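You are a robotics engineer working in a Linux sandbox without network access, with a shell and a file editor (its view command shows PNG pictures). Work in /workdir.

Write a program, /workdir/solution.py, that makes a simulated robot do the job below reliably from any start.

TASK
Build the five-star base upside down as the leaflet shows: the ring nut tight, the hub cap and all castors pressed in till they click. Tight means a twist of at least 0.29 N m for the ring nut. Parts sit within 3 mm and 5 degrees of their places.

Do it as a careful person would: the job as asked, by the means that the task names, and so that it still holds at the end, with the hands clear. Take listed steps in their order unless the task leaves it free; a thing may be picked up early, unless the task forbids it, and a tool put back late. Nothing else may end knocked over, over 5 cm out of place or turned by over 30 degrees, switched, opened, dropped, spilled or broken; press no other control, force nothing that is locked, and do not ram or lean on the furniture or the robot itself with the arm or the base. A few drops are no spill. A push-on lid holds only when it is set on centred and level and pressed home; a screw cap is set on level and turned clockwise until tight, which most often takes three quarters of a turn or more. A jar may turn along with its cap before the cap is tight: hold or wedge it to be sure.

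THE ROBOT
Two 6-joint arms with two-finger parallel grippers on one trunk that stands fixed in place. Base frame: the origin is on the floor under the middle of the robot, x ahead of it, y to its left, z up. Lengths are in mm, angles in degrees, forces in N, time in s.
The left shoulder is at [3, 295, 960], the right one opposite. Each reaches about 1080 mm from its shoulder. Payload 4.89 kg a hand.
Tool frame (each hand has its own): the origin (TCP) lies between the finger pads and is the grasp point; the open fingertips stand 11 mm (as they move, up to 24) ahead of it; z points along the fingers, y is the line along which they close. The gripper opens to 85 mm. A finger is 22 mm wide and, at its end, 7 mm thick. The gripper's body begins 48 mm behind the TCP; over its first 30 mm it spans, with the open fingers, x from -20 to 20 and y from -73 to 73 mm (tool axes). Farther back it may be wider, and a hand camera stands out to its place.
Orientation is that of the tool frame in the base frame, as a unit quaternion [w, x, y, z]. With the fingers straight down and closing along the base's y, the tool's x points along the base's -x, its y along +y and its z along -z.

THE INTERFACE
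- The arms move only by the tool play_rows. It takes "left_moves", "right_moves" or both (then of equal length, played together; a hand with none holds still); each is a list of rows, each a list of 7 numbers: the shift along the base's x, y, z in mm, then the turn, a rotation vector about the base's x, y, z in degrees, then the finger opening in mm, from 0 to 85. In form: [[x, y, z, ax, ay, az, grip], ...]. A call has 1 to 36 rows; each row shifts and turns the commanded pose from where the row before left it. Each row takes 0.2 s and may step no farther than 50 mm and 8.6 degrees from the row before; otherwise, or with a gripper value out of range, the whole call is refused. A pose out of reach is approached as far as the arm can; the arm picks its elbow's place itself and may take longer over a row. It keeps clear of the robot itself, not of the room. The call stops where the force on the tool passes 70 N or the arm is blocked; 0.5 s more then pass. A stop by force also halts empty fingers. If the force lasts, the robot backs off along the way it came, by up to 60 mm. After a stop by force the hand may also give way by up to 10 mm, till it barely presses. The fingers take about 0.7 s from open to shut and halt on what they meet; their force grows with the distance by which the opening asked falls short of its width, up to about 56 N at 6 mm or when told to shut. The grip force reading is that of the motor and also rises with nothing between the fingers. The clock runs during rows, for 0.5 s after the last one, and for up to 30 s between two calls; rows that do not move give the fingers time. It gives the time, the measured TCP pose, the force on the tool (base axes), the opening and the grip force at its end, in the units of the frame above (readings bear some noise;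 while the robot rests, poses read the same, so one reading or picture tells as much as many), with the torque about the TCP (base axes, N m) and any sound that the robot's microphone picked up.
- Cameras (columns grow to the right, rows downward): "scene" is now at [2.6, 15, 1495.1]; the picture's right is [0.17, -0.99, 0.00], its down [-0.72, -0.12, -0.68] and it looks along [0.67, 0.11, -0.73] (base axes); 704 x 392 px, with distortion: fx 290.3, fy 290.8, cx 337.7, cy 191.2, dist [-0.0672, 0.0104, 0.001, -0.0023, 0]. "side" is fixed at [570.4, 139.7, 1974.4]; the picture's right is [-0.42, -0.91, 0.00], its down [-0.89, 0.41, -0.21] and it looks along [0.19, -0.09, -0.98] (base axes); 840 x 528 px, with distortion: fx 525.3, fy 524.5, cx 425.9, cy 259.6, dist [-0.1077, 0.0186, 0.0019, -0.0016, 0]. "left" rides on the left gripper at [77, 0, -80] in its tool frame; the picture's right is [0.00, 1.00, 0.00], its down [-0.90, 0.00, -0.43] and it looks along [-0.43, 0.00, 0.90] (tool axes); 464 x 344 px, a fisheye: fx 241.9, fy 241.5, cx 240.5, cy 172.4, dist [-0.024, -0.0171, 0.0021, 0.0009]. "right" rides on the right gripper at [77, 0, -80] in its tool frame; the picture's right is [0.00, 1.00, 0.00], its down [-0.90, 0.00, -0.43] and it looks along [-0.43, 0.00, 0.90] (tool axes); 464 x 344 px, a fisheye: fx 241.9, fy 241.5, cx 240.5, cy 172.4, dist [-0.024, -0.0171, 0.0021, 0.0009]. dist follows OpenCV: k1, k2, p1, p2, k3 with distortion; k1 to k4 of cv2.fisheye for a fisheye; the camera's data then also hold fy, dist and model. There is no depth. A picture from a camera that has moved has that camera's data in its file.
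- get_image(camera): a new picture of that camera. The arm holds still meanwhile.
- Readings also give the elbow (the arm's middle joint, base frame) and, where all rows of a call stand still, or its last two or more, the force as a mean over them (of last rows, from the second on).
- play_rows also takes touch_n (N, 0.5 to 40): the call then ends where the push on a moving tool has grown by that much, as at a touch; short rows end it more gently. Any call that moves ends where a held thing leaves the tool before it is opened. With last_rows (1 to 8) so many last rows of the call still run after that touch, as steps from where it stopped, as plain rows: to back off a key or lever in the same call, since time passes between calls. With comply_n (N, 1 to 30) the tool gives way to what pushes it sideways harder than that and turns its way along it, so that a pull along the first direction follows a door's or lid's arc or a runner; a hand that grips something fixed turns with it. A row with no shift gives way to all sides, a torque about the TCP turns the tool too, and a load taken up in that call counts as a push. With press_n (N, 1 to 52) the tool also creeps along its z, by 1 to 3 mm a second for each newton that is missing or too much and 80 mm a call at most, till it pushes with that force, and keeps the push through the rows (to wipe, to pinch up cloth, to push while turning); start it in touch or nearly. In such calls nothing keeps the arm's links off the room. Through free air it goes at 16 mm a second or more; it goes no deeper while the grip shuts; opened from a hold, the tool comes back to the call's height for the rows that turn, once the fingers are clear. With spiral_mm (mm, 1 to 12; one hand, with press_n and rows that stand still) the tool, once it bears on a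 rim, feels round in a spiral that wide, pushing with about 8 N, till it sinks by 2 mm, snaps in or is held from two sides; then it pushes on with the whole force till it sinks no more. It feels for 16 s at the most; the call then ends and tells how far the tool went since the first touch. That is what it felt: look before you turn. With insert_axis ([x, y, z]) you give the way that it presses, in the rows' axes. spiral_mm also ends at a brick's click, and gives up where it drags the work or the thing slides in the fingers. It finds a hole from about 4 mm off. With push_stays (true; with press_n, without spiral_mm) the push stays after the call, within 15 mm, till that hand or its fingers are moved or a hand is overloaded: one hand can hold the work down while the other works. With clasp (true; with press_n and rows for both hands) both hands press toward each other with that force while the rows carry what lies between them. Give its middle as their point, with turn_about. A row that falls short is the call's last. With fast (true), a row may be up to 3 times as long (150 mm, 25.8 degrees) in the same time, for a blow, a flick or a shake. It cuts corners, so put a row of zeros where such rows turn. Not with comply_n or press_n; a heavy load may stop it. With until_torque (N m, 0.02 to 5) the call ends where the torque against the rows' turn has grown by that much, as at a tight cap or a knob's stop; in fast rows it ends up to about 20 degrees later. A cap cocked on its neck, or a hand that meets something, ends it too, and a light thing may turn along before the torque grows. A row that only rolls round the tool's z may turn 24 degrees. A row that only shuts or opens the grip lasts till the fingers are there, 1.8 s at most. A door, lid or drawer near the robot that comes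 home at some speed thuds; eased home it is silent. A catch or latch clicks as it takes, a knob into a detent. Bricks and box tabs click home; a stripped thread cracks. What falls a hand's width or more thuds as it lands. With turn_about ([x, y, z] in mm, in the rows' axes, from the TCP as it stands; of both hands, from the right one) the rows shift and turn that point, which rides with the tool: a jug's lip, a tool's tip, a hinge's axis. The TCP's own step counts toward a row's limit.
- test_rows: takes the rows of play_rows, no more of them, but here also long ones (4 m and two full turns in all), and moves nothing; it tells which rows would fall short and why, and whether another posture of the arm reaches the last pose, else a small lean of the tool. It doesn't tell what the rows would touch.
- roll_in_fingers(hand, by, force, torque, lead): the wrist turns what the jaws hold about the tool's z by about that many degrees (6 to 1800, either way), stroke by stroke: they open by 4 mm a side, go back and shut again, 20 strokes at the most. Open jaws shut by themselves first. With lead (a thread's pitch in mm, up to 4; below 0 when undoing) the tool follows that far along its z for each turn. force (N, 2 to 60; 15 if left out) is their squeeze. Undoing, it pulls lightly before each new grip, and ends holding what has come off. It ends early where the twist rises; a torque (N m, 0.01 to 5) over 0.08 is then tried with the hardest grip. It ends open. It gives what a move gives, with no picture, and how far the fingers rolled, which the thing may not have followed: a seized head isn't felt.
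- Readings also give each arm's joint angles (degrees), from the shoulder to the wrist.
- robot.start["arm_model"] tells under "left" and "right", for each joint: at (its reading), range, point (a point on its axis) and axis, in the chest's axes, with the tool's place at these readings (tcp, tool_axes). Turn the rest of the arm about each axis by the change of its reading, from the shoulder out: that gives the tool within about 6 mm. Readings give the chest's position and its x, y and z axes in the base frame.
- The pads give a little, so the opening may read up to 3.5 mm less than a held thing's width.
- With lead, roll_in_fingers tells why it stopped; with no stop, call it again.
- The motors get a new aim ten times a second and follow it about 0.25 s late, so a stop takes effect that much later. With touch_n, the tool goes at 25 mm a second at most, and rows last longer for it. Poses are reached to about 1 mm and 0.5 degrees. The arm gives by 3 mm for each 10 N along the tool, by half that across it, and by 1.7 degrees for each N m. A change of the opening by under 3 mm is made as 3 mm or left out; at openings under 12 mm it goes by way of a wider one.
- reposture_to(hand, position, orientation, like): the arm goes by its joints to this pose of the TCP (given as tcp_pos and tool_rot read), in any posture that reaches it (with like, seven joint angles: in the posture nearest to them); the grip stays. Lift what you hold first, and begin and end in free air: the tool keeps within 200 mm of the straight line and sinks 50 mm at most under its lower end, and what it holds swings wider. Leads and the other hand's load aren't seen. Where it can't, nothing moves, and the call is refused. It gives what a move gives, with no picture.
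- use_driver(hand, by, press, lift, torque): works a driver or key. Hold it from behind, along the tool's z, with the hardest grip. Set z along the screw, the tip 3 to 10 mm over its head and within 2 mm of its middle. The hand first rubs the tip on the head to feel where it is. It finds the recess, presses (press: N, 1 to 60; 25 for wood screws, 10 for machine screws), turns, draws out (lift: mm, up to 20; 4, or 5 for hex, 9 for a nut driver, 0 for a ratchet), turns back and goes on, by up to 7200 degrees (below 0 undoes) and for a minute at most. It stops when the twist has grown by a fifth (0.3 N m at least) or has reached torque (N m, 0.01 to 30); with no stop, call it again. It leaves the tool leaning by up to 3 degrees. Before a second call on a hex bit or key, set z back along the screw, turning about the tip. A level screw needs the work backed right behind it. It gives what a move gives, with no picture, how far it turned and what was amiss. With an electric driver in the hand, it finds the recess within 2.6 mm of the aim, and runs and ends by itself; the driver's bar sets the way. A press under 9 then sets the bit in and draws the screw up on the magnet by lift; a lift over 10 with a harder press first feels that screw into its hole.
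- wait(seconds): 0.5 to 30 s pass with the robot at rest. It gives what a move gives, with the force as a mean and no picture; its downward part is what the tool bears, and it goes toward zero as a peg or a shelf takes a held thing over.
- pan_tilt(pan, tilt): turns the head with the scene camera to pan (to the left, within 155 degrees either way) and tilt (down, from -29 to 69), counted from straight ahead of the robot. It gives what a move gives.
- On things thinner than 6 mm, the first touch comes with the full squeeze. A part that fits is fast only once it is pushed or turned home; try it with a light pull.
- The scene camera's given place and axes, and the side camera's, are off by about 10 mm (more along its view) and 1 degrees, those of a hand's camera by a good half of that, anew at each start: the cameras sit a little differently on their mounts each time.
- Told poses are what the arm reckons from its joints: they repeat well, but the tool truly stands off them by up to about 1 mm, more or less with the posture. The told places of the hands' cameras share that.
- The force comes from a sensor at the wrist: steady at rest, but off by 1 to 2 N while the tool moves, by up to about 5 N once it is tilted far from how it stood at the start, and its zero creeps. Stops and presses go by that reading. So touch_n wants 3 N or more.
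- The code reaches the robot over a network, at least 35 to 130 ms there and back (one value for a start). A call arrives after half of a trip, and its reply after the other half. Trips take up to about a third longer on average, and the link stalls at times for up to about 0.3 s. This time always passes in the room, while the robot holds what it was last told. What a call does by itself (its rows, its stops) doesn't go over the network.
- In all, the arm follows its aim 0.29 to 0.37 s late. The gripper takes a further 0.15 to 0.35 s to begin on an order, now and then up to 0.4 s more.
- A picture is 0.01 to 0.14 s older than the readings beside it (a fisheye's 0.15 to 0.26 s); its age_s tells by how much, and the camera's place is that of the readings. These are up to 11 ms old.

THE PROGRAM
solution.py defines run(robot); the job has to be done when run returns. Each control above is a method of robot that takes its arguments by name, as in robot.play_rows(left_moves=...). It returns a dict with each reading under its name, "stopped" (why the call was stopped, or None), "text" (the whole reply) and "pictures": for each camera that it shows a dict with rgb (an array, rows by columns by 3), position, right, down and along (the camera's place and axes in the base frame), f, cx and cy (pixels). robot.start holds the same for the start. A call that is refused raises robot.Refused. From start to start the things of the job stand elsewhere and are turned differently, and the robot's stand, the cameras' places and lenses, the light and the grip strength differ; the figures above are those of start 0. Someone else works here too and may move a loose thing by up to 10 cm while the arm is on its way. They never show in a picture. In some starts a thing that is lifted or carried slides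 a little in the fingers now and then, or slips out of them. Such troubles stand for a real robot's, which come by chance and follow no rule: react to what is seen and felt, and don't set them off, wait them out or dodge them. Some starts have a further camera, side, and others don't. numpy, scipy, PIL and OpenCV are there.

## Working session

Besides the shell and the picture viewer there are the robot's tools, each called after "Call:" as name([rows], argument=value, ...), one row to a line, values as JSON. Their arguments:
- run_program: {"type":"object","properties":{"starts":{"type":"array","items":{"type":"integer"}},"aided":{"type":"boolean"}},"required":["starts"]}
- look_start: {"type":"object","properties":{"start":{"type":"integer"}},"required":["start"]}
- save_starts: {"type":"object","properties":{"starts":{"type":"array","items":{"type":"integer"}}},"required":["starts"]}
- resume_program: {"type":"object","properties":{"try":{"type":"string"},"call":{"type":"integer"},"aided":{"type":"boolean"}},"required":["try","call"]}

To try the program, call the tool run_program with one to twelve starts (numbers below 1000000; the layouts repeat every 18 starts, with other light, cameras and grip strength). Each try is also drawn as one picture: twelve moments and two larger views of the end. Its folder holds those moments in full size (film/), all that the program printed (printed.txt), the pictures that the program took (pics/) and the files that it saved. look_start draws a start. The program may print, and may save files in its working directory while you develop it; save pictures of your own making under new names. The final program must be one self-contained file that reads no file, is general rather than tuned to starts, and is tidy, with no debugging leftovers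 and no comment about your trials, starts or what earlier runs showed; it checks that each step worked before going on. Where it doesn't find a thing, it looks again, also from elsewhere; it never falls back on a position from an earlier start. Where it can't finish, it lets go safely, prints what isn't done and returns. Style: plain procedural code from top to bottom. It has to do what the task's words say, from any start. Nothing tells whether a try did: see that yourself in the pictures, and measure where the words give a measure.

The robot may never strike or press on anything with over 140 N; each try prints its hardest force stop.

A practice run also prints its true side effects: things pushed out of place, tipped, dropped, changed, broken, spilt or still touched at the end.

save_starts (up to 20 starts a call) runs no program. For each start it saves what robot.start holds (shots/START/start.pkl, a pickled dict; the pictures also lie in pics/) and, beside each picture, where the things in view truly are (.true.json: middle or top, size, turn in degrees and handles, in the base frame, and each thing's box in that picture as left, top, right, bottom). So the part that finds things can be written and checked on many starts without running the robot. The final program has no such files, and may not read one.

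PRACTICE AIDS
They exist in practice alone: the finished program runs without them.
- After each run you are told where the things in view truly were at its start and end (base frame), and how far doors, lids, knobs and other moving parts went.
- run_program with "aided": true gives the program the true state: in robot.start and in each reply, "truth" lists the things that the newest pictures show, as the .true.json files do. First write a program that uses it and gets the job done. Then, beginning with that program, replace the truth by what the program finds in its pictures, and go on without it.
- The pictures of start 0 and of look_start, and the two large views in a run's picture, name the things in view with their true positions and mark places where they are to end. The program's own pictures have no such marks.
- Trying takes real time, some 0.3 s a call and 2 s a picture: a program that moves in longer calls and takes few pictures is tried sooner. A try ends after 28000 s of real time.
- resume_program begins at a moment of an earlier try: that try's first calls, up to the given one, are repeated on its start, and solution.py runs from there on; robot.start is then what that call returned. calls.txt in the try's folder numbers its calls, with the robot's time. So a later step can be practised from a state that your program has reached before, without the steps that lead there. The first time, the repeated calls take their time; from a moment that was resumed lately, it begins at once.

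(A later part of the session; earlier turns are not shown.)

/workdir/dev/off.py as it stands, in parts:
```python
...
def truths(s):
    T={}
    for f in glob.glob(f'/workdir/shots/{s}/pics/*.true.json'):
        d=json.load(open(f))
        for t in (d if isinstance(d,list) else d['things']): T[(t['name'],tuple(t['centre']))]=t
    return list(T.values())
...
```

```bash
cd /workdir && cat src/g_building.py src/z_debug.py dev/build.py dev/off.py
```

```text
# ---------------------------------------------------------------------------------- building

ORDER = ("hub", "leg", "plate", "nut", "cap", "bush", "castor")
CLICKING = ("cap", "castor")
# How deep each part goes into its place, and how far the hand stands back to see that place.
FITS = {"leg": (14.6, 0), "plate": (43.5, 75), "nut": (19.3, 45), "cap": (10.5, 35),
        "bush": (20, 10), "castor": (22.1, 0)}
TIGHT = 0.38                                    # N m: the twist asked for, with a good margin


def lay_down(hand, target, doubt=6):
    """Sets the hand's load down on the table, which it may meet sooner or later by the doubt."""
    item, tool = ARMS[hand].load, target @ inverse(ARMS[hand].hold)
    travel(hand, shifted(tool, (10 + doubt) * Z))
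    feel_down(hand, tool, doubt, 4)
    release(hand)
    item.pose = at_rest(item).pose


def lay_aside(hand):
    """Sets the hand's load down on a free spot, turned so that it lies as low as it can."""
    arm = ARMS[hand]
    heights = height_maps(surroundings(arm.load))
    leans = [turn(axis, lean) for axis in (X, Y) for lean in range(-45, 46, 15)]
    ways = [resting(arm.load.kind, turn(Z, yaw) @ lean @ DOWN @ arm.hold[:3, :3], spot)
            for spot, yaw, lean in product(free_spots(heights), range(0, 360, 30), leans)]
    costs = hand_costs(hand, np.array([way.pose for way in ways]) @ inverse(arm.hold),
                       hand_points(arm.wide, round(arm.width)) - 4 * Z, heights)
    costs += [(middle(way)[2] - TOP) / 2 + 50 * (not has_room(way, heights)) for way in ways]
    if not np.isfinite(costs.min()):
        raise RuntimeError(f"there is no room to lay the {arm.load.kind} down")
    lay_down(hand, ways[np.argmin(costs)].pose, 15)


def check_hold(hand, view):
    """Sees how the load lies in the fingers; it may have slid down or tipped in them."""
    arm, item = ARMS[hand], ARMS[hand].load
    axes, rivals = arm.pose[:3, :3], []
    for drop, tip in product((0, 3, 6, 10), (0, 7, -7)):
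        pose = turned(shifted(item.pose, -drop * Z), turn(axes[:, 1], tip), arm.pose[:3, 3])
        rival = thing(item.kind, pose)
        score = fit([rival], [view], on_table(), (1.5, 0.8, 0.7, 0.7, 1.5, 0.7), axes)
        rivals.append((score - 0.005 * (drop + abs(tip)), rival.pose))
    score, pose = max(rivals, key=first)
    trace("hold", round(score, 2), change(arm.hold, inverse(arm.pose) @ pose), np.round([100 * r[0] for r in rivals]))  #DBG
    if score < 0.36:
        raise RuntimeError(f"the {item.kind} has turned in the fingers")
    item.pose, arm.hold = pose, inverse(arm.pose) @ pose


def push_home(hand, kind, tool, spiral):
    """Lowers the load into its place and presses it if it has to click; tells if it is home."""
    def press(force, count, **options):
        play(hand, still(hand, count), press_n=force, insert_axis=[0, 0, -1], **options)
        return (ARMS[hand].pose - tool)[2, 3]

    depth, clicks = FITS[kind][0], ROBOT.clicks
    left = feel_down(hand, tool, 6, 3)
    if left > depth - 5:
        left = press(10, 3, spiral_mm=spiral)
    trace("left", round(left, 1), (ARMS[hand].pose - tool)[:2, 3])  #DBG
    if not -4.5 < left < depth - 3:
        return False
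    if kind not in CLICKING:
        short = 8 if kind == "bush" else 3
        return left < short or press(15, 6) < short
    for force in (25, 40, 52, 52):
        if ROBOT.clicks == clicks:
            press(force, 5)
    return ROBOT.clicks > clicks


def install(hand, target):
    """Puts the hand's load into its place on the base and lets go of it there."""
    arm, item = ARMS[hand], ARMS[hand].load
    depth, back = FITS[item.kind]
    carrier = nearest_seat(item.kind, target)[0]
    seat = inverse(carrier.pose) @ target
    for spiral in (4, 5, 6, 7):
        tool = carrier.pose @ seat @ inverse(arm.hold)
        travel(hand, shifted(tool, (depth + 22) * Z - back * unit(tool[:3, 0] * (1, 1, 0))))
        view = look(hand)
        check_hold(hand, view)
        if not follow_base([view]):
            raise RuntimeError("the base isn't where it was")
        before = carrier.pose  #DBG
        stack = [p for p in base() if length((p.pose - carrier.pose)[:2, 3]) < 5]
        score = (  #DBG
        fit(stack, [view], SCENE.parts, np.divide(FLAT, 3), reaches=(3, 2))
        ); trace("carrier", round(score, 2), change(before, carrier.pose))  #DBG
        tool = carrier.pose @ seat @ inverse(arm.hold)
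        travel(hand, shifted(tool, (depth + 7) * Z))
        if push_home(hand, item.kind, tool, spiral):
            item.fitted = item.kind in CLICKING
            release(hand)
            return confirm(hand, item, carrier, seat)
        lift(hand, depth + 25)
    raise RuntimeError(f"the {item.kind} didn't go into its place")


def confirm(hand, item, carrier, seat):
    """Looks whether a part that was let go sits in its place, and keeps where that is."""
    item.pose = carrier.pose @ seat
    views = look_at(hand, middle(item), ARMS[hand].pose[:3, :3], 165)
    if not follow_base(views):
        raise RuntimeError("the base isn't where it was")
    goal = item.pose = carrier.pose @ seat
    score = fit([item], views, on_table(), (2, 2, 1, 1, 1, 2))
    trace("confirm", round(score, 2), change(goal, item.pose))  #DBG
    if not (item.fitted or score > 0.4 and sits_right(item, goal)):
        raise RuntimeError(f"the {item.kind} doesn't sit right")
    item.pose, item.fitted = goal, True
    fit([item], views, on_table(), np.divide(FLAT, 3), reaches=(3, 2))


def slide_base(site):
    """Draws the hub, with the legs on its pins, over the table to another site."""
    hub = parts("hub")[0]
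    choice = choose(hub, plan(hub, site[None], 0))
    if not np.isfinite(choice.cost):
        raise RuntimeError("the hub is out of reach")
    hand, arm = choice.hand, ARMS[choice.hand]
    grasp(hand, hub.pose @ choice.grip.pose, choice.grip)
    start = arm.pose
    play(hand, rows(hand, start, site @ inverse(hub.pose) @ start, 5, 1.5), touch_n=15)
    for item in base():
        item.pose = level_move(start, arm.pose) @ item.pose
    release(hand)
    if not follow_base(look_at(hand, middle(hub), arm.pose[:3, :3], 260)):
        raise RuntimeError("the base didn't follow the hand")


def advance(kind):
    """Takes the handiest loose part of a kind to its place, or a step nearer to it."""
    if not parts(kind, False) or not parts("hub"):
        raise RuntimeError(f"no loose {kind} is in sight")
    hub = parts("hub")[0]
    site = building_site(hub) if kind in ("hub", "leg") else hub.pose
    if hub.fitted and not np.allclose(site, hub.pose):
        return slide_base(site)
    goals = (site @ [frame(rotation=spoke) for spoke in STAR] if kind == "hub"
             else np.concatenate(vacancies(kind)))
    choice = handiest(parts(kind, False), goals)
    item = choice.item
    for doubt in (0.45 if kind == "castor" else 0.6, 0.33, 0.33):
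        hand, like = choice.hand, (choice.pose @ choice.grip.pose)[:3, :3]
        if not np.isfinite(choice.cost):
            hand, like = nearest_hand(middle(item)), DOWN
        sure = inspect(hand, item, like, doubt)
        choice = handiest([item], goals)
        if sure:
            break
    if not np.isfinite(choice.cost):
        raise RuntimeError(f"there is no way to take the {kind} to its place")
    hand, arm = choice.hand, ARMS[choice.hand]
    grasp(hand, choice.pose @ choice.grip.pose, choice.grip)
    arm.load, arm.hold = item, inverse(arm.pose) @ choice.pose
    if choice.direct and kind != "hub":
        return install(hand, choice.target)
    lay_down(hand, choice.target)
    if choice.direct:
        sure = inspect(hand, item, arm.pose[:3, :3], 0.6)
        item.fitted = sure and length((item.pose - choice.target)[:3, 3]) < 12


def align_legs():
    """Pinches each leg that has swung on its pins back into line."""
    hub = parts("hub")[0]
    hand = nearest_hand(middle(hub))
    views = [view for yaw in (-35, 35) for view in
             look_at(hand, middle(hub), turn(Z, yaw) @ DOWN, 300)]
    if not follow_base(views):
        raise RuntimeError("the base isn't where it was")
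    for leg in parts("leg"):
        goal = hub.pose @ nearest_seat("leg", leg.pose)[1]
        score = fit([leg], views, on_table(), FLAT, reaches=(8, 4, 2))
        trace("leg", round(score, 2), change(goal, leg.pose))  #DBG
        if score > 0.45 and angle_between(leg.pose[:3, 0], goal[:3, 0]) > 1.1:
            pinches = grips_round((150, 0, 22), 9, 26, LEANS[:5], (0, 180))
            heights, points = height_maps(surroundings(leg)), hand_points(50, 26)
            cost, hand, pinch = min(((hand_costs(side, (goal @ pinch.pose)[None], points, heights)[0],
                                      side, pinch) for side, pinch in product(HANDS, pinches)), key=first)
            if np.isfinite(cost):
                grasp(hand, goal @ pinch.pose, Record(width=26, opening=50))
                release(hand)
                leg.pose = goal


def turn_nut(hand, degrees, step, force, **options):
    """Rolls the hand clockwise while it presses; gives the twist that the nut then bears."""
    arm = ARMS[hand]
    row = [0, 0, 0, *map(float, step * arm.pose[:3, 2]), 0]
    play(hand, [row] * int(degrees / step), press_n=force, **options)
    play(hand, still(hand, 3), press_n=force)
    return arm.twist - arm.idle_twist


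def tighten():
    """Screws the ring nut down stroke by stroke, till it bears the twist that is asked."""
    align_legs()
    hub, nut = parts("hub")[0], parts("nut")[0]
    place = hub.pose[:3, 3] + (50.5 + fingertip(55)) * Z
    hand = nearest_hand(place)
    for stroke in range(6):
        grasp(hand, tool_at(hand, place, -Z, 156), Record(width=55, opening=70))
        twist = 0
        for _ in range(15):
            room = roll_of(hand, ARMS[hand].pose) + 160
            if twist < 0.12 and room > 24:
                twist = turn_nut(hand, min(room, 309), 8.5, 8, until_torque=0.18)
            elif 0.12 <= twist < TIGHT and room > 0:
                twist = turn_nut(hand, 2, 1, 20)
        release(hand)
        trace("stroke", stroke, round(twist, 2))  #DBG
        if twist >= TIGHT:
            nut.pose, SCENE.tight = hub.pose @ frame(47.6 * Z), True
            return
    raise RuntimeError("the ring nut doesn't get tight")


def recover(kind):
    """Frees the hands after a mishap and looks the table over."""
    for hand, arm in ARMS.items():
        if arm.opening == 0 and not arm.load:
            release(hand)
        if arm.pose[2, 3] < TOP + 130:
            lift(hand, 70)
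        if arm.load and base():
            find_base([look(hand)])
        if arm.load:
            lay_aside(hand)
    if SCENE.surveyed:
        take_stock(kind)


def persist(kind, done, step):
    """Repeats a step till its work is done, recovering from mishaps; tells whether it is."""
    mishaps, troubled = 0, False
    for _ in range(8 + 4 * COUNTS[kind]):
        if (done() and not troubled) or mishaps > 3 + COUNTS[kind]:
            break
        try:
            if troubled:
                recover(kind)
            troubled = False
            if not done():
                step()
        except (RuntimeError, ROBOT.link.Refused) as mishap:
            print(f"Mishap: {mishap}.")
            trace_mishap(mishap)  #DBG
            mishaps, troubled = mishaps + 1, True
    return done()


def build():
    """Does the steps of the leaflet in their order; gives the first that isn't done."""
    if not persist("hub", lambda: SCENE.surveyed, get_bearings):
        return "finding the parts"
    for kind in ORDER:
        if not persist(kind, lambda: len(parts(kind, True)) == COUNTS[kind], lambda: advance(kind)):
            return f"fitting {COUNTS[kind] - len(parts(kind, True))} {kind}(s)"
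        if kind == "nut" and not persist(kind, lambda: SCENE.tight, tighten):
            return "tightening the ring nut"
    return None


def stand_clear(hand):
    """Lets go of what the hand holds and takes it away from the work."""
    arm = ARMS[hand]
    try:
        if arm.load:
            lay_aside(hand)
        elif arm.opening == 0:
            release(hand)
        travel(hand, PARKS[hand], 85)
    except (RuntimeError, ROBOT.link.Refused) as mishap:
        print(f"Mishap: {mishap}.")
        if arm.load:
            feel_down(hand, shifted(arm.pose, (TOP - arm.pose[2, 3]) * Z))
            release(hand)
        lift(hand, 80)


def run(robot):
    ROBOT.link = robot
    cv2.setNumThreads(1)
    note(robot.start)
    undone = build()
    for hand in sorted(HANDS, key=lambda side: ARMS[side].pose[2, 3]):
        stand_clear(hand)
    print(f"Not done: {undone} and the steps after it." if undone else "The base is built.")
import pickle, time, traceback
np.set_printoptions(suppress=True, precision=1, linewidth=200)
DEBUG = Record(log=None, views=[], t=0)
def trace(*words):
    if DEBUG.log is None: DEBUG.log = open("log.txt", "w")
    print("%6.1f" % DEBUG.t, *words, file=DEBUG.log, flush=True)
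def say(it): return '%s %s z%s yaw %.1f' % (it.kind, middle(it).round(1), np.array2string(it.pose[:3, 2], precision=2), heading(it.pose[:3, 0]))
def change(a, b): return 'moved %s %s' % ((b - a)[:3, 3], turn_vector(b[:3, :3] @ a[:3, :3].T))
def trace_reply(hand, moves, options, reply):
    DEBUG.t = reply["t"]; arm = ARMS[hand]
    extra = [l for l in reply["text"].split("\n") if not l.startswith(("left_", "right_", "chest", "head", "t:", "stopped", "left joints", "right joints", "truth"))]
    trace("   .", hand[0], len(moves), *["%s=%s" % (k[:6], v) for k, v in options.items() if k not in ("insert_axis", "fast")], arm.pose[:3, 3], "lean %.0f roll %.0f" % (angle_between(arm.pose[:3, 2], -Z), roll_of(hand, arm.pose)),
          "F", np.array(reply[hand + "_ft_force"]), "Mz", arm.twist, "w", arm.width, (reply["stopped"] or "").split("): ")[-1][:40], " | ".join(extra)[:150])
def trace_view(view):
    record = dict(vars(view), maps=None, rgb=cv2.imencode(".png", view.rgb)[1], gripper=(view.gripper.pose, ARMS[view.hand].width), mount=dict(MOUNT), wood=dict(WOOD),
                  parts=[(p.kind, p.pose, p.fitted, any(p is a.load for a in ARMS.values())) for p in SCENE.parts], boards=[(b.kind, b.pose) for b in SCENE.boards])
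    with open("views.pkl", "ab") as f: pickle.dump(record, f)
    DEBUG.views.append(0); trace("   view", len(DEBUG.views) - 1, view.hand)
DEBUG.mishaps = 0
def trace_mishap(mishap):
    trace("MISHAP", mishap); DEBUG.mishaps += 1
    if DEBUG.mishaps > 6 or DEBUG.t > 1900: raise KeyError("debug abort")
plain_run = run
def run(robot):
    try: plain_run(robot)
    except Exception:
        trace(traceback.format_exc()); print(traceback.format_exc()[-600:])
    for p in SCENE.parts: trace("end", p.fitted, say(p))
    print("t", DEBUG.t)
import glob,sys,re
final='final' in sys.argv
out=[]
for f in sorted(glob.glob('/workdir/src/*.py')):
    if final and 'z_debug' in f: continue
    s=open(f).read()
    if final: s=''.join(l for l in s.splitlines(True) if not l.rstrip().endswith('#DBG'))
    out.append(s.strip('\n'))
open(sys.argv[-1] if sys.argv[-1].endswith('.py') and len(sys.argv)>1 else '/workdir/solution.py','w').write('\n\n\n'.join(out)+'\n')
import os; os.environ["OMP_NUM_THREADS"]=os.environ["OPENBLAS_NUM_THREADS"]="1"
import glob,pickle,sys,time,cv2; cv2.setNumThreads(1)
for f in sorted(glob.glob('/workdir/src/[a-y]_*.py')): exec(compile(open(f).read(),f,'exec'))
sys.path.insert(0,'/workdir/dev')
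from show import mont
from scipy.spatial.transform import Rotation as Rot
np.set_printoptions(suppress=True,linewidth=200,precision=2)
def qR(q): return Rot.from_quat([q[1],q[2],q[3],q[0]]).as_matrix()
def load(run):
    out=[]
    for name,h,r in pickle.load(open(glob.glob(f'/workdir/runs/{run}/shots.pkl')[0],'rb')):
        v=new_view(h,r['pictures'][h],frame(r[h+'_tcp_pos'],qR(r[h+'_tool_rot'])),r[h+'_gripper_width']); v.name=name; v.truth=r.get('truth',[]); out.append(v)
    return out
def overlay(v,items,others=(),zoom=3,crop=None,found=False,gam=0.75):
    im=cv2.resize((255*(v.rgb/255.)**gam).astype(np.uint8),None,fx=zoom,fy=zoom,interpolation=cv2.INTER_CUBIC)
    for it in items:
        l=outline(v,it,list(others) or items)
        if not len(l.points): continue
        for p,w in zip(project(v,apply(it.pose,l.points)),l.weight):
            cv2.circle(im,tuple(int(x) for x in np.round((p+0.5)*zoom-0.5)),1,(255,0,0) if w==1 else (0,255,0),-1)
    if crop:
        c=(project(v,middle(items[0]))*zoom).astype(int); im=cv2.getRectSubPix(im,(crop,crop),(float(c[0]),float(c[1])))
    return im
def mountvec(h): return np.r_[MOUNT[h][:3,3],turn_vector(MOUNT[h][:3,:3])]
def say(it): return '%s %s z%s yaw %.1f'%(it.kind,middle(it).round(1),it.pose[:3,2].round(2),heading(it.pose[:3,0]))
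def truehub(V): 
    t=[t for v in V for t in v.truth if 'hub' in t['name']][0]; return thing('hub',frame([*t['centre'][:2],740],turn(Z,t['yaw']+90)))
def usecal(s):
    c=pickle.load(open('/workdir/tmp/cal.pkl','rb'))[s]; MOUNT.update(c[0]); WOOD.update(c[1])

import json
def truths(s):
    T={}
    for f in glob.glob(f'/workdir/shots/{s}/pics/*.true.json'):
        d=json.load(open(f))
        for t in (d if isinstance(d,list) else d['things']): T[(t['name'],tuple(t['centre']))]=t
    return list(T.values())
def boxcentre(it):
    c=apply(it.pose,it.shape.corners); return (c.min(0)+c.max(0))/2

def views_of(run):
    out=[]
    with open(f'/workdir/runs/{run}/views.pkl','rb') as f:
        while True:
            try: r=pickle.load(f)
            except EOFError: break
            v=Record(**r); v.rgb=cv2.imdecode(r['rgb'],cv2.IMREAD_COLOR); v.gripper=thing('hand',r['gripper'][0],hand_shape(round(r['gripper'][1]))); out.append(v)
    return out
def restore(v):
    MOUNT.update(v.mount); WOOD.update(v.wood); SCENE.boards=[thing(k,p) for k,p in v.boards]; SCENE.parts=[]
    for k,p,f,h in v.parts:
        it=thing(k,p); it.fitted=f; it.held=h; SCENE.parts.append(it)
def showv(run,idx,cols=3,zoom=1.3,over=True):
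    V=views_of(run); ims=[]
    for i in idx:
        restore(V[i]); ims.append(overlay(V[i],SCENE.parts if over and WOOD else [],zoom=zoom))
    mont(ims,cols,labels=idx); return V

VERBOSE=False
def trace(*w):
    if VERBOSE: print(*w)
def survey_views(s):
    if s<12:
        V=load(f'007_start{s}'); usecal(s); return [v for v in V if v.name=='survey']
    V=views_of(f'010_start{s}'); restore(V[17]); SCENE.parts=[]; return V[:8]
```

```bash
cd /workdir && cat tmp/t3.py tmp/t10.py tmp/u3.py; ls shots; python3 - <<'E'
exec(open('dev/off.py').read())
for s in range(18):
    try:
        T=truths(s)
    except Exception as e: print(s,e); continue
    print(s)
    for t in T:
        if 'castor' in t['name'] and 'board' not in t['name']: print('   ',{k:v for k,v in t.items() if k not in('box','name')})
E
```

```text
exec(open('dev/off.py').read())
for s in map(int,sys.argv[1:]):
    V=survey_views(s); T=truths(s); found=[]; find_furniture(V); print(s,'area',SCENE.area.ravel().round())
    for kind,n in COUNTS.items():
        t0=time.time(); f=search(kind,V,found,n,SCENE.area); out=[]
        for it in f:
            c=boxcentre(it); tt=[t for t in T if t['name'].endswith(kind)]
            d=min([length((c-t['centre'])[:2]) for t in tt] or [-1])
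            out.append('%.2f(%d,%d°)'%(it.merit,d,angle_between(it.pose[:3,2],Z)))
        print(s,kind,'%.1fs'%(time.time()-t0),*out,'MISSING'*(len(f)<n),flush=True); found+=f[:n]
    pickle.dump([(p.kind,p.pose) for p in found],open(f'tmp/parts{s}.pkl','wb'))
exec(open('dev/off.py').read())
for s in map(int,sys.argv[1:]):
    V=survey_views(s); find_furniture(V)
    SCENE.parts=[thing(k,p) for k,p in pickle.load(open(f'tmp/parts{s}.pkl','rb'))]
    for p in SCENE.parts:
        r=at_rest(p)
        if p.kind!='castor' and length(corners(r)-corners(p)).max()<6: p.pose=r.pose
    t0=time.time(); hub=parts('hub')[0]; site=building_site(hub); out=['%d site %s %.0f (%.1fs)'%(s,(site[:2,3]-(SCENE.area[0,0],0)),heading(site[:3,0]),time.time()-t0)]
    c=handiest([hub],np.array([site@frame(rotation=r) for r in STAR])); hub.pose=site; hub.fitted=True; out.append('hub %s %.1f'%(c.hand[0],c.cost))
    for kind in ('leg','plate','nut','cap','bush','castor'):
        o=kind+':'; t0=time.time()
        for n in range(14):
            L=parts(kind,False)
            if not L: break
            c=handiest(L,np.concatenate(vacancies(kind)))
            if not np.isfinite(c.cost): o+=" STUCK"; break

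            T=c.pose@c.grip.pose; T2=c.target@c.grip.pose
            o+=' %s%s%.0f(%d>%d)'%(c.hand[0],'' if c.direct else '*',c.cost,angle_between(T[:3,2],-Z)+.5,angle_between(T2[:3,2],-Z)+.5); c.item.pose=c.target; c.item.fitted=c.direct
            if not c.direct: c.item.pose=at_rest(c.item).pose
        out.append(o+' [%.0fs]'%(time.time()-t0))
    print('\n   '.join([' '.join(out[:2])+' '+out[2],' '.join(out[3:6]),*out[6:]]),flush=True)
exec(open('dev/off.py').read())
ims=[];labs=[]
for a in sys.argv[1:]:
    run,idx=a.split(':'); V=views_of(run)
    for i in map(int,idx.split(',')):
        v=V[i]; restore(v); 
        it=[p for p in SCENE.parts if p.held][0]; tool=v.gripper.pose; others=[p for p in SCENE.parts if not p.held]
        best=(0,None)
        for dx,dy,dz,sp,tip in product((0,),(-4,0,4),(0,),(-8,0,8),(-6,0,6)):
            r=thing('castor',shifted(turned(it.pose@frame(rotation=turn(Y,sp)),turn(tool[:3,1],tip),tool[:3,3]),tool[:3,1]*dy))
            s=fit([r],[v],others,(3,3,3,4,4,4),reaches=(7,5,3,2))
            best=max(best,(s,r),key=first)
        s,r=best
        print(run,i,round(s,2),'centre in tool',apply(inverse(tool),r.pose[:3,3]),'was',apply(inverse(tool),it.pose[:3,3]),'rot(tool)',turn_vector((inverse(tool)@r.pose@inverse(it.pose)@tool)[:3,:3]),'stem shift(castor frame)',apply(inverse(it.pose)@r.pose,STEM)-STEM)
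        ims.append(overlay(v,[r],others+[r],zoom=2.6,crop=620)); labs.append(f'{run[-2:]}:{i}')
mont(ims,3,labels=labs)
0
1
10
11
12
13
14
15
16
17
2
3
4
5
6
7
8
9
0
    {'centre': [663.0, -198.0, 762.0], 'size': [24.0, 24.0, 27.0], 'yaw': 6.0, 'tilt': 0, 'foot_top_z': [749.0, 776.0]}
    {'centre': [690.0, -310.0, 762.0], 'size': [24.0, 24.0, 27.0], 'yaw': -124.0, 'tilt': 0, 'foot_top_z': [749.0, 776.0]}
    {'centre': [608.0, -295.0, 753.0], 'size': [24.0, 24.0, 27.0], 'yaw': 108.0, 'tilt': 0, 'foot_top_z': [740.0, 767.0]}
    {'centre': [730.0, -465.0, 762.0], 'size': [24.0, 24.0, 27.0], 'yaw': 151.0, 'tilt': 0, 'foot_top_z': [749.0, 776.0]}
    {'centre': [713.0, -355.0, 762.0], 'size': [24.0, 24.0, 27.0], 'yaw': -17.0, 'tilt': 0, 'foot_top_z': [749.0, 776.0]}
    {'centre': [776.0, -201.0, 789.0], 'size': [54.0, 43.0, 82.0], 'yaw': 4.0, 'tilt': 5, 'foot_top_z': [745.0, 832.0]}
    {'centre': [793.0, -313.0, 789.0], 'size': [54.0, 43.0, 82.0], 'yaw': -146.0, 'tilt': 6, 'foot_top_z': [744.0, 833.0]}
    {'centre': [887.0, -443.0, 771.0], 'size': [54.0, 43.0, 82.0], 'yaw': 143.0, 'tilt': 90, 'foot_top_z': [749.0, 792.0]}
    {'centre': [895.0, -152.0, 765.0], 'size': [54.0, 43.0, 82.0], 'yaw': -50.0, 'tilt': 78, 'foot_top_z': [729.0, 800.0]}
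1
    {'centre': [712.0, -78.0, 762.0], 'size': [24.0, 24.0, 27.0], 'yaw': -50.0, 'tilt': 0, 'foot_top_z': [749.0, 776.0]}
    {'centre': [637.0, -158.0, 762.0], 'size': [24.0, 24.0, 27.0], 'yaw': -58.0, 'tilt': 0, 'foot_top_z': [749.0, 776.0]}
    {'centre': [614.0, -74.0, 762.0], 'size': [24.0, 24.0, 27.0], 'yaw': -84.0, 'tilt': 0, 'foot_top_z': [749.0, 776.0]}
    {'centre': [717.0, -308.0, 762.0], 'size': [24.0, 24.0, 27.0], 'yaw': 119.0, 'tilt': 0, 'foot_top_z': [749.0, 776.0]}
    {'centre': [653.0, -291.0, 762.0], 'size': [24.0, 24.0, 27.0], 'yaw': 163.0, 'tilt': 0, 'foot_top_z': [749.0, 776.0]}
    {'centre': [788.0, -149.0, 771.0], 'size': [54.0, 43.0, 82.0], 'yaw': -78.0, 'tilt': 90, 'foot_top_z': [749.0, 792.0]}
    {'centre': [692.0, -194.0, 771.0], 'size': [54.0, 43.0, 82.0], 'yaw': -4.0, 'tilt': 90, 'foot_top_z': [749.0, 792.0]}
    {'centre': [817.0, -354.0, 771.0], 'size': [54.0, 43.0, 82.0], 'yaw': 89.0, 'tilt': 90, 'foot_top_z': [749.0, 792.0]}
    {'centre': [886.0, -87.0, 767.0], 'size': [54.0, 43.0, 82.0], 'yaw': 159.0, 'tilt': 94, 'foot_top_z': [738.0, 797.0]}
2
    {'centre': [677.0, -256.0, 762.0], 'size': [24.0, 24.0, 27.0], 'yaw': 128.0, 'tilt': 0, 'foot_top_z': [749.0, 776.0]}
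    {'centre': [702.0, -165.0, 762.0], 'size': [24.0, 24.0, 27.0], 'yaw': -22.0, 'tilt': 0, 'foot_top_z': [749.0, 776.0]}
    {'centre': [768.0, -46.0, 753.0], 'size': [24.0, 24.0, 27.0], 'yaw': -67.0, 'tilt': 0, 'foot_top_z': [740.0, 767.0]}
    {'centre': [729.0, -305.0, 762.0], 'size': [24.0, 24.0, 27.0], 'yaw': -9.0, 'tilt': 0, 'foot_top_z': [749.0, 776.0]}
    {'centre': [665.0, -363.0, 762.0], 'size': [24.0, 24.0, 27.0], 'yaw': -56.0, 'tilt': 0, 'foot_top_z': [749.0, 776.0]}
    {'centre': [622.0, -100.0, 762.0], 'size': [54.0, 43.0, 82.0], 'yaw': 163.0, 'tilt': 90, 'foot_top_z': [740.0, 783.0]}
    {'centre': [788.0, -193.0, 771.0], 'size': [54.0, 43.0, 82.0], 'yaw': -8.0, 'tilt': 90, 'foot_top_z': [749.0, 792.0]}
    {'centre': [890.0, -387.0, 771.0], 'size': [54.0, 43.0, 82.0], 'yaw': -5.0, 'tilt': 90, 'foot_top_z': [749.0, 792.0]}
    {'centre': [933.0, -105.0, 763.0], 'size': [54.0, 43.0, 82.0], 'yaw': -82.0, 'tilt': 75, 'foot_top_z': [730.0, 796.0]}
3
    {'centre': [546.0, -110.0, 753.0], 'size': [24.0, 24.0, 27.0], 'yaw': 28.0, 'tilt': 0, 'foot_top_z': [740.0, 767.0]}
    {'centre': [677.0, -175.0, 762.0], 'size': [24.0, 24.0, 27.0], 'yaw': -45.0, 'tilt': 0, 'foot_top_z': [749.0, 776.0]}
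    {'centre': [564.0, -166.0, 753.0], 'size': [24.0, 24.0, 27.0], 'yaw': 178.0, 'tilt': 0, 'foot_top_z': [740.0, 767.0]}
    {'centre': [565.0, -294.0, 753.0], 'size': [24.0, 24.0, 27.0], 'yaw': 162.0, 'tilt': 0, 'foot_top_z': [740.0, 767.0]}
    {'centre': [602.0, -386.0, 753.0], 'size': [24.0, 24.0, 27.0], 'yaw': -91.0, 'tilt': 180, 'foot_top_z': [740.0, 767.0]}
    {'centre': [689.0, 18.0, 762.0], 'size': [54.0, 43.0, 82.0], 'yaw': 34.0, 'tilt': 90, 'foot_top_z': [740.0, 783.0]}
    {'centre': [595.0, -4.0, 763.0], 'size': [54.0, 43.0, 82.0], 'yaw': -17.0, 'tilt': 74, 'foot_top_z': [729.0, 798.0]}
    {'centre': [654.0, -269.0, 771.0], 'size': [54.0, 43.0, 82.0], 'yaw': 11.0, 'tilt': 90, 'foot_top_z': [749.0, 792.0]}
    {'centre': [815.0, 11.0, 762.0], 'size': [54.0, 43.0, 82.0], 'yaw': 73.0, 'tilt': 90, 'foot_top_z': [740.0, 783.0]}
4
    {'centre': [742.0, 60.0, 753.0], 'size': [24.0, 24.0, 27.0], 'yaw': 93.0, 'tilt': 0, 'foot_top_z': [740.0, 767.0]}
    {'centre': [654.0, -138.0, 753.0], 'size': [24.0, 24.0, 27.0], 'yaw': -66.0, 'tilt': 0, 'foot_top_z': [740.0, 767.0]}
    {'centre': [646.0, -80.0, 753.0], 'size': [24.0, 24.0, 27.0], 'yaw': 108.0, 'tilt': 0, 'foot_top_z': [740.0, 767.0]}
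    {'centre': [932.0, -266.0, 762.0], 'size': [24.0, 24.0, 27.0], 'yaw': 79.0, 'tilt': 0, 'foot_top_z': [749.0, 776.0]}
    {'centre': [838.0, -349.0, 750.0], 'size': [24.0, 24.0, 27.0], 'yaw': -73.0, 'tilt': 82, 'foot_top_z': [735.0, 765.0]}
    {'centre': [778.0, -21.0, 771.0], 'size': [54.0, 43.0, 82.0], 'yaw': -94.0, 'tilt': 90, 'foot_top_z': [749.0, 792.0]}
    {'centre': [820.0, -152.0, 793.0], 'size': [54.0, 43.0, 82.0], 'yaw': -90.0, 'tilt': 3, 'foot_top_z': [750.0, 835.0]}
    {'centre': [697.0, -193.0, 771.0], 'size': [54.0, 43.0, 82.0], 'yaw': 133.0, 'tilt': 90, 'foot_top_z': [749.0, 792.0]}
    {'centre': [938.0, 43.0, 762.0], 'size': [54.0, 43.0, 82.0], 'yaw': -139.0, 'tilt': 90, 'foot_top_z': [740.0, 783.0]}
5
    {'centre': [550.0, 25.0, 753.0], 'size': [24.0, 24.0, 27.0], 'yaw': 72.0, 'tilt': 0, 'foot_top_z': [740.0, 767.0]}
    {'centre': [622.0, 25.0, 753.0], 'size': [24.0, 24.0, 27.0], 'yaw': 135.0, 'tilt': 0, 'foot_top_z': [740.0, 767.0]}
    {'centre': [551.0, -154.0, 753.0], 'size': [24.0, 24.0, 27.0], 'yaw': -97.0, 'tilt': 0, 'foot_top_z': [740.0, 767.0]}
    {'centre': [621.0, -195.0, 762.0], 'size': [24.0, 24.0, 27.0], 'yaw': 49.0, 'tilt': 0, 'foot_top_z': [749.0, 776.0]}
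    {'centre': [642.0, -252.0, 762.0], 'size': [24.0, 24.0, 27.0], 'yaw': -153.0, 'tilt': 0, 'foot_top_z': [749.0, 776.0]}
    {'centre': [671.0, -45.0, 771.0], 'size': [54.0, 43.0, 82.0], 'yaw': 134.0, 'tilt': 90, 'foot_top_z': [749.0, 792.0]}
    {'centre': [702.0, -132.0, 771.0], 'size': [54.0, 43.0, 82.0], 'yaw': -147.0, 'tilt': 90, 'foot_top_z': [749.0, 792.0]}
    {'centre': [769.0, -335.0, 772.0], 'size': [54.0, 43.0, 82.0], 'yaw': -39.0, 'tilt': 102, 'foot_top_z': [737.0, 806.0]}
    {'centre': [860.0, -11.0, 762.0], 'size': [54.0, 43.0, 82.0], 'yaw': 173.0, 'tilt': 90, 'foot_top_z': [740.0, 783.0]}
6
    {'centre': [769.0, -59.0, 753.0], 'size': [24.0, 24.0, 27.0], 'yaw': 72.0, 'tilt': 0, 'foot_top_z': [740.0, 767.0]}
    {'centre': [695.0, -42.0, 753.0], 'size': [24.0, 24.0, 27.0], 'yaw': -56.0, 'tilt': 0, 'foot_top_z': [740.0, 767.0]}
    {'centre': [640.0, -52.0, 753.0], 'size': [24.0, 24.0, 27.0], 'yaw': -1.0, 'tilt': 0, 'foot_top_z': [740.0, 767.0]}
    {'centre': [718.0, -405.0, 762.0], 'size': [24.0, 24.0, 27.0], 'yaw': -12.0, 'tilt': 0, 'foot_top_z': [749.0, 776.0]}
    {'centre': [648.0, -328.0, 762.0], 'size': [24.0, 24.0, 27.0], 'yaw': -168.0, 'tilt': 0, 'foot_top_z': [749.0, 776.0]}
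    {'centre': [637.0, -211.0, 769.0], 'size': [54.0, 43.0, 82.0], 'yaw': -21.0, 'tilt': 96, 'foot_top_z': [737.0, 802.0]}
    {'centre': [702.0, -96.0, 770.0], 'size': [54.0, 43.0, 82.0], 'yaw': -133.0, 'tilt': 100, 'foot_top_z': [736.0, 803.0]}
    {'centre': [837.0, -365.0, 771.0], 'size': [54.0, 43.0, 82.0], 'yaw': 136.0, 'tilt': 90, 'foot_top_z': [749.0, 792.0]}
    {'centre': [881.0, -66.0, 762.0], 'size': [54.0, 43.0, 82.0], 'yaw': 60.0, 'tilt': 90, 'foot_top_z': [740.0, 783.0]}
7
    {'centre': [663.0, -52.0, 762.0], 'size': [24.0, 24.0, 27.0], 'yaw': -91.0, 'tilt': 0, 'foot_top_z': [749.0, 776.0]}
    {'centre': [771.0, -45.0, 762.0], 'size': [24.0, 24.0, 27.0], 'yaw': -66.0, 'tilt': 0, 'foot_top_z': [749.0, 776.0]}
    {'centre': [622.0, 10.0, 753.0], 'size': [24.0, 24.0, 27.0], 'yaw': 8.0, 'tilt': 0, 'foot_top_z': [740.0, 767.0]}
    {'centre': [858.0, -326.0, 762.0], 'size': [24.0, 24.0, 27.0], 'yaw': 43.0, 'tilt': 0, 'foot_top_z': [749.0, 776.0]}
    {'centre': [870.0, -266.0, 762.0], 'size': [24.0, 24.0, 27.0], 'yaw': 88.0, 'tilt': 0, 'foot_top_z': [749.0, 776.0]}
    {'centre': [736.0, 20.0, 762.0], 'size': [54.0, 43.0, 82.0], 'yaw': -179.0, 'tilt': 90, 'foot_top_z': [740.0, 783.0]}
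    {'centre': [743.0, -158.0, 771.0], 'size': [54.0, 43.0, 82.0], 'yaw': 168.0, 'tilt': 90, 'foot_top_z': [749.0, 792.0]}
    {'centre': [737.0, -249.0, 771.0], 'size': [54.0, 43.0, 82.0], 'yaw': 124.0, 'tilt': 90, 'foot_top_z': [749.0, 792.0]}
    {'centre': [942.0, -39.0, 762.0], 'size': [54.0, 43.0, 82.0], 'yaw': -29.0, 'tilt': 90, 'foot_top_z': [740.0, 783.0]}
8
    {'centre': [594.0, -150.0, 762.0], 'size': [24.0, 24.0, 27.0], 'yaw': 90.0, 'tilt': 0, 'foot_top_z': [749.0, 776.0]}
    {'centre': [550.0, -178.0, 753.0], 'size': [24.0, 24.0, 27.0], 'yaw': 88.0, 'tilt': 0, 'foot_top_z': [740.0, 767.0]}
    {'centre': [559.0, 2.0, 753.0], 'size': [24.0, 24.0, 27.0], 'yaw': -47.0, 'tilt': 0, 'foot_top_z': [740.0, 767.0]}
    {'centre': [739.0, -252.0, 762.0], 'size': [24.0, 24.0, 27.0], 'yaw': 100.0, 'tilt': 0, 'foot_top_z': [749.0, 776.0]}
    {'centre': [858.0, -312.0, 750.0], 'size': [24.0, 24.0, 27.0], 'yaw': -107.0, 'tilt': 80, 'foot_top_z': [732.0, 768.0]}
    {'centre': [637.0, 7.0, 762.0], 'size': [54.0, 43.0, 82.0], 'yaw': -180.0, 'tilt': 90, 'foot_top_z': [740.0, 783.0]}
    {'centre': [576.0, -92.0, 771.0], 'size': [54.0, 43.0, 82.0], 'yaw': 40.0, 'tilt': 90, 'foot_top_z': [749.0, 792.0]}
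    {'centre': [588.0, -317.0, 771.0], 'size': [54.0, 43.0, 82.0], 'yaw': -88.0, 'tilt': 90, 'foot_top_z': [749.0, 792.0]}
    {'centre': [788.0, -16.0, 768.0], 'size': [54.0, 43.0, 82.0], 'yaw': 91.0, 'tilt': 90, 'foot_top_z': [740.0, 795.0]}
9
    {'centre': [777.0, -202.0, 762.0], 'size': [24.0, 24.0, 27.0], 'yaw': -133.0, 'tilt': 0, 'foot_top_z': [749.0, 776.0]}
    {'centre': [659.0, -42.0, 753.0], 'size': [24.0, 24.0, 27.0], 'yaw': 142.0, 'tilt': 0, 'foot_top_z': [740.0, 767.0]}
    {'centre': [652.0, -148.0, 753.0], 'size': [24.0, 24.0, 27.0], 'yaw': -125.0, 'tilt': 0, 'foot_top_z': [740.0, 767.0]}
    {'centre': [671.0, -324.0, 753.0], 'size': [24.0, 24.0, 27.0], 'yaw': -28.0, 'tilt': 0, 'foot_top_z': [740.0, 767.0]}
    {'centre': [705.0, -394.0, 750.0], 'size': [24.0, 24.0, 27.0], 'yaw': -177.0, 'tilt': 80, 'foot_top_z': [732.0, 768.0]}
    {'centre': [781.0, -50.0, 762.0], 'size': [54.0, 43.0, 82.0], 'yaw': -149.0, 'tilt': 90, 'foot_top_z': [740.0, 783.0]}
    {'centre': [835.0, -154.0, 771.0], 'size': [54.0, 43.0, 82.0], 'yaw': 109.0, 'tilt': 90, 'foot_top_z': [749.0, 792.0]}
    {'centre': [862.0, -338.0, 771.0], 'size': [54.0, 43.0, 82.0], 'yaw': -80.0, 'tilt': 90, 'foot_top_z': [749.0, 792.0]}
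    {'centre': [966.0, -49.0, 762.0], 'size': [54.0, 43.0, 82.0], 'yaw': -120.0, 'tilt': 90, 'foot_top_z': [740.0, 783.0]}
10
    {'centre': [662.0, 25.0, 753.0], 'size': [24.0, 24.0, 27.0], 'yaw': -37.0, 'tilt': 0, 'foot_top_z': [740.0, 767.0]}
    {'centre': [692.0, -187.0, 762.0], 'size': [24.0, 24.0, 27.0], 'yaw': 32.0, 'tilt': 0, 'foot_top_z': [749.0, 776.0]}
    {'centre': [550.0, -85.0, 753.0], 'size': [24.0, 24.0, 27.0], 'yaw': -27.0, 'tilt': 0, 'foot_top_z': [740.0, 767.0]}
    {'centre': [832.0, -308.0, 762.0], 'size': [24.0, 24.0, 27.0], 'yaw': 93.0, 'tilt': 0, 'foot_top_z': [749.0, 776.0]}
    {'centre': [737.0, -330.0, 762.0], 'size': [24.0, 24.0, 27.0], 'yaw': 178.0, 'tilt': 0, 'foot_top_z': [749.0, 776.0]}
    {'centre': [603.0, 5.0, 763.0], 'size': [54.0, 43.0, 82.0], 'yaw': -29.0, 'tilt': 79, 'foot_top_z': [732.0, 795.0]}
    {'centre': [746.0, -49.0, 771.0], 'size': [54.0, 43.0, 82.0], 'yaw': 158.0, 'tilt': 90, 'foot_top_z': [749.0, 792.0]}
    {'centre': [581.0, -357.0, 766.0], 'size': [54.0, 43.0, 82.0], 'yaw': -96.0, 'tilt': 89, 'foot_top_z': [739.0, 794.0]}
    {'centre': [824.0, 9.0, 762.0], 'size': [54.0, 43.0, 82.0], 'yaw': -132.0, 'tilt': 90, 'foot_top_z': [740.0, 783.0]}
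11
    {'centre': [730.0, -139.0, 762.0], 'size': [24.0, 24.0, 27.0], 'yaw': 65.0, 'tilt': 0, 'foot_top_z': [749.0, 776.0]}
    {'centre': [898.0, -91.0, 753.0], 'size': [24.0, 24.0, 27.0], 'yaw': -105.0, 'tilt': 0, 'foot_top_z': [740.0, 767.0]}
    {'centre': [707.0, -197.0, 753.0], 'size': [24.0, 24.0, 27.0], 'yaw': 67.0, 'tilt': 0, 'foot_top_z': [740.0, 767.0]}
    {'centre': [808.0, -317.0, 762.0], 'size': [24.0, 24.0, 27.0], 'yaw': -104.0, 'tilt': 0, 'foot_top_z': [749.0, 776.0]}
    {'centre': [735.0, -432.0, 750.0], 'size': [24.0, 24.0, 27.0], 'yaw': -165.0, 'tilt': 80, 'foot_top_z': [732.0, 768.0]}
    {'centre': [800.0, -49.0, 762.0], 'size': [54.0, 43.0, 82.0], 'yaw': 22.0, 'tilt': 90, 'foot_top_z': [740.0, 783.0]}
    {'centre': [831.0, -121.0, 771.0], 'size': [54.0, 43.0, 82.0], 'yaw': -117.0, 'tilt': 90, 'foot_top_z': [749.0, 792.0]}
    {'centre': [823.0, -418.0, 768.0], 'size': [54.0, 43.0, 82.0], 'yaw': 57.0, 'tilt': 97, 'foot_top_z': [737.0, 800.0]}
    {'centre': [971.0, -73.0, 762.0], 'size': [54.0, 43.0, 82.0], 'yaw': 125.0, 'tilt': 90, 'foot_top_z': [740.0, 783.0]}
12
    {'centre': [676.0, 62.0, 753.0], 'size': [24.0, 24.0, 27.0], 'yaw': -50.0, 'tilt': 180, 'foot_top_z': [740.0, 767.0]}
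    {'centre': [741.0, -26.0, 762.0], 'size': [24.0, 24.0, 27.0], 'yaw': -69.0, 'tilt': 0, 'foot_top_z': [749.0, 776.0]}
    {'centre': [694.0, -73.0, 762.0], 'size': [24.0, 24.0, 27.0], 'yaw': 25.0, 'tilt': 0, 'foot_top_z': [749.0, 776.0]}
    {'centre': [645.0, -298.0, 750.0], 'size': [24.0, 24.0, 27.0], 'yaw': -64.0, 'tilt': 80, 'foot_top_z': [732.0, 768.0]}
    {'centre': [827.0, -264.0, 762.0], 'size': [24.0, 24.0, 27.0], 'yaw': -115.0, 'tilt': 0, 'foot_top_z': [749.0, 776.0]}
    {'centre': [790.0, 16.0, 768.0], 'size': [54.0, 43.0, 82.0], 'yaw': 103.0, 'tilt': 93, 'foot_top_z': [739.0, 798.0]}
    {'centre': [755.0, -107.0, 771.0], 'size': [54.0, 43.0, 82.0], 'yaw': -21.0, 'tilt': 90, 'foot_top_z': [749.0, 792.0]}
    {'centre': [881.0, -241.0, 771.0], 'size': [54.0, 43.0, 82.0], 'yaw': 149.0, 'tilt': 90, 'foot_top_z': [749.0, 792.0]}
    {'centre': [920.0, 29.0, 764.0], 'size': [54.0, 43.0, 82.0], 'yaw': -37.0, 'tilt': 77, 'foot_top_z': [729.0, 799.0]}
13
    {'centre': [670.0, -151.0, 762.0], 'size': [24.0, 24.0, 27.0], 'yaw': 55.0, 'tilt': 0, 'foot_top_z': [749.0, 776.0]}
    {'centre': [815.0, -112.0, 762.0], 'size': [24.0, 24.0, 27.0], 'yaw': -83.0, 'tilt': 0, 'foot_top_z': [749.0, 776.0]}
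    {'centre': [734.0, -109.0, 762.0], 'size': [24.0, 24.0, 27.0], 'yaw': 66.0, 'tilt': 0, 'foot_top_z': [749.0, 776.0]}
    {'centre': [675.0, -310.0, 762.0], 'size': [24.0, 24.0, 27.0], 'yaw': 85.0, 'tilt': 0, 'foot_top_z': [749.0, 776.0]}
    {'centre': [621.0, -345.0, 753.0], 'size': [24.0, 24.0, 27.0], 'yaw': 57.0, 'tilt': 0, 'foot_top_z': [740.0, 767.0]}
    {'centre': [612.0, -93.0, 762.0], 'size': [54.0, 43.0, 82.0], 'yaw': -110.0, 'tilt': 90, 'foot_top_z': [740.0, 783.0]}
    {'centre': [724.0, -221.0, 771.0], 'size': [54.0, 43.0, 82.0], 'yaw': -81.0, 'tilt': 90, 'foot_top_z': [749.0, 792.0]}
    {'centre': [854.0, -392.0, 771.0], 'size': [54.0, 43.0, 82.0], 'yaw': -35.0, 'tilt': 90, 'foot_top_z': [749.0, 792.0]}
    {'centre': [946.0, -75.0, 762.0], 'size': [54.0, 43.0, 82.0], 'yaw': 82.0, 'tilt': 90, 'foot_top_z': [740.0, 783.0]}
14
    {'centre': [651.0, 10.0, 753.0], 'size': [24.0, 24.0, 27.0], 'yaw': 140.0, 'tilt': 0, 'foot_top_z': [740.0, 767.0]}
    {'centre': [678.0, 65.0, 753.0], 'size': [24.0, 24.0, 27.0], 'yaw': -56.0, 'tilt': 0, 'foot_top_z': [740.0, 767.0]}
    {'centre': [657.0, -120.0, 753.0], 'size': [24.0, 24.0, 27.0], 'yaw': -64.0, 'tilt': 0, 'foot_top_z': [740.0, 767.0]}
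    {'centre': [752.0, -298.0, 762.0], 'size': [24.0, 24.0, 27.0], 'yaw': -32.0, 'tilt': 0, 'foot_top_z': [749.0, 776.0]}
    {'centre': [905.0, -277.0, 762.0], 'size': [24.0, 24.0, 27.0], 'yaw': 157.0, 'tilt': 0, 'foot_top_z': [749.0, 776.0]}
    {'centre': [779.0, -70.0, 771.0], 'size': [54.0, 43.0, 82.0], 'yaw': -177.0, 'tilt': 90, 'foot_top_z': [749.0, 792.0]}
    {'centre': [745.0, -133.0, 771.0], 'size': [54.0, 43.0, 82.0], 'yaw': 152.0, 'tilt': 90, 'foot_top_z': [749.0, 792.0]}
    {'centre': [834.0, -301.0, 771.0], 'size': [54.0, 43.0, 82.0], 'yaw': -23.0, 'tilt': 103, 'foot_top_z': [738.0, 804.0]}
    {'centre': [961.0, -8.0, 767.0], 'size': [54.0, 43.0, 82.0], 'yaw': 3.0, 'tilt': 91, 'foot_top_z': [740.0, 794.0]}
15
    {'centre': [788.0, -151.0, 762.0], 'size': [24.0, 24.0, 27.0], 'yaw': 51.0, 'tilt': 0, 'foot_top_z': [749.0, 776.0]}
    {'centre': [698.0, -243.0, 762.0], 'size': [24.0, 24.0, 27.0], 'yaw': 115.0, 'tilt': 0, 'foot_top_z': [749.0, 776.0]}
    {'centre': [752.0, -82.0, 753.0], 'size': [24.0, 24.0, 27.0], 'yaw': -16.0, 'tilt': 0, 'foot_top_z': [740.0, 767.0]}
    {'centre': [626.0, -430.0, 762.0], 'size': [24.0, 24.0, 27.0], 'yaw': 141.0, 'tilt': 0, 'foot_top_z': [749.0, 776.0]}
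    {'centre': [689.0, -421.0, 762.0], 'size': [24.0, 24.0, 27.0], 'yaw': -28.0, 'tilt': 0, 'foot_top_z': [749.0, 776.0]}
    {'centre': [713.0, -127.0, 769.0], 'size': [54.0, 43.0, 82.0], 'yaw': 127.0, 'tilt': 97, 'foot_top_z': [738.0, 800.0]}
    {'centre': [592.0, -123.0, 767.0], 'size': [54.0, 43.0, 82.0], 'yaw': 125.0, 'tilt': 92, 'foot_top_z': [739.0, 795.0]}
    {'centre': [746.0, -383.0, 789.0], 'size': [54.0, 43.0, 82.0], 'yaw': 43.0, 'tilt': 5, 'foot_top_z': [745.0, 832.0]}
    {'centre': [853.0, -126.0, 769.0], 'size': [54.0, 43.0, 82.0], 'yaw': -151.0, 'tilt': 100, 'foot_top_z': [738.0, 800.0]}
16
    {'centre': [663.0, -71.0, 753.0], 'size': [24.0, 24.0, 27.0], 'yaw': 53.0, 'tilt': 0, 'foot_top_z': [740.0, 767.0]}
    {'centre': [653.0, -247.0, 762.0], 'size': [24.0, 24.0, 27.0], 'yaw': -160.0, 'tilt': 0, 'foot_top_z': [749.0, 776.0]}
    {'centre': [742.0, -81.0, 753.0], 'size': [24.0, 24.0, 27.0], 'yaw': -89.0, 'tilt': 0, 'foot_top_z': [740.0, 767.0]}
    {'centre': [827.0, -313.0, 762.0], 'size': [24.0, 24.0, 27.0], 'yaw': 7.0, 'tilt': 0, 'foot_top_z': [749.0, 776.0]}
    {'centre': [636.0, -301.0, 753.0], 'size': [24.0, 24.0, 27.0], 'yaw': 101.0, 'tilt': 0, 'foot_top_z': [740.0, 767.0]}
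    {'centre': [788.0, -196.0, 771.0], 'size': [54.0, 43.0, 82.0], 'yaw': 88.0, 'tilt': 90, 'foot_top_z': [749.0, 792.0]}
    {'centre': [678.0, -187.0, 771.0], 'size': [54.0, 43.0, 82.0], 'yaw': 157.0, 'tilt': 90, 'foot_top_z': [749.0, 792.0]}
    {'centre': [649.0, -419.0, 762.0], 'size': [54.0, 43.0, 82.0], 'yaw': -18.0, 'tilt': 90, 'foot_top_z': [740.0, 783.0]}
    {'centre': [923.0, -87.0, 762.0], 'size': [54.0, 43.0, 82.0], 'yaw': 80.0, 'tilt': 90, 'foot_top_z': [740.0, 783.0]}
17
    {'centre': [858.0, -6.0, 753.0], 'size': [24.0, 24.0, 27.0], 'yaw': -150.0, 'tilt': 0, 'foot_top_z': [740.0, 767.0]}
    {'centre': [770.0, -81.0, 762.0], 'size': [24.0, 24.0, 27.0], 'yaw': 22.0, 'tilt': 0, 'foot_top_z': [749.0, 776.0]}
    {'centre': [792.0, -21.0, 753.0], 'size': [24.0, 24.0, 27.0], 'yaw': -42.0, 'tilt': 0, 'foot_top_z': [740.0, 767.0]}
    {'centre': [779.0, -284.0, 762.0], 'size': [24.0, 24.0, 27.0], 'yaw': 29.0, 'tilt': 0, 'foot_top_z': [749.0, 776.0]}
    {'centre': [727.0, -252.0, 762.0], 'size': [24.0, 24.0, 27.0], 'yaw': -93.0, 'tilt': 0, 'foot_top_z': [749.0, 776.0]}
    {'centre': [822.0, -169.0, 771.0], 'size': [54.0, 43.0, 82.0], 'yaw': -149.0, 'tilt': 90, 'foot_top_z': [749.0, 792.0]}
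    {'centre': [675.0, -17.0, 762.0], 'size': [54.0, 43.0, 82.0], 'yaw': -42.0, 'tilt': 90, 'foot_top_z': [740.0, 783.0]}
    {'centre': [851.0, -366.0, 771.0], 'size': [54.0, 43.0, 82.0], 'yaw': -96.0, 'tilt': 90, 'foot_top_z': [749.0, 792.0]}
    {'centre': [929.0, -66.0, 771.0], 'size': [54.0, 43.0, 82.0], 'yaw': -142.0, 'tilt': 103, 'foot_top_z': [736.0, 807.0]}
```

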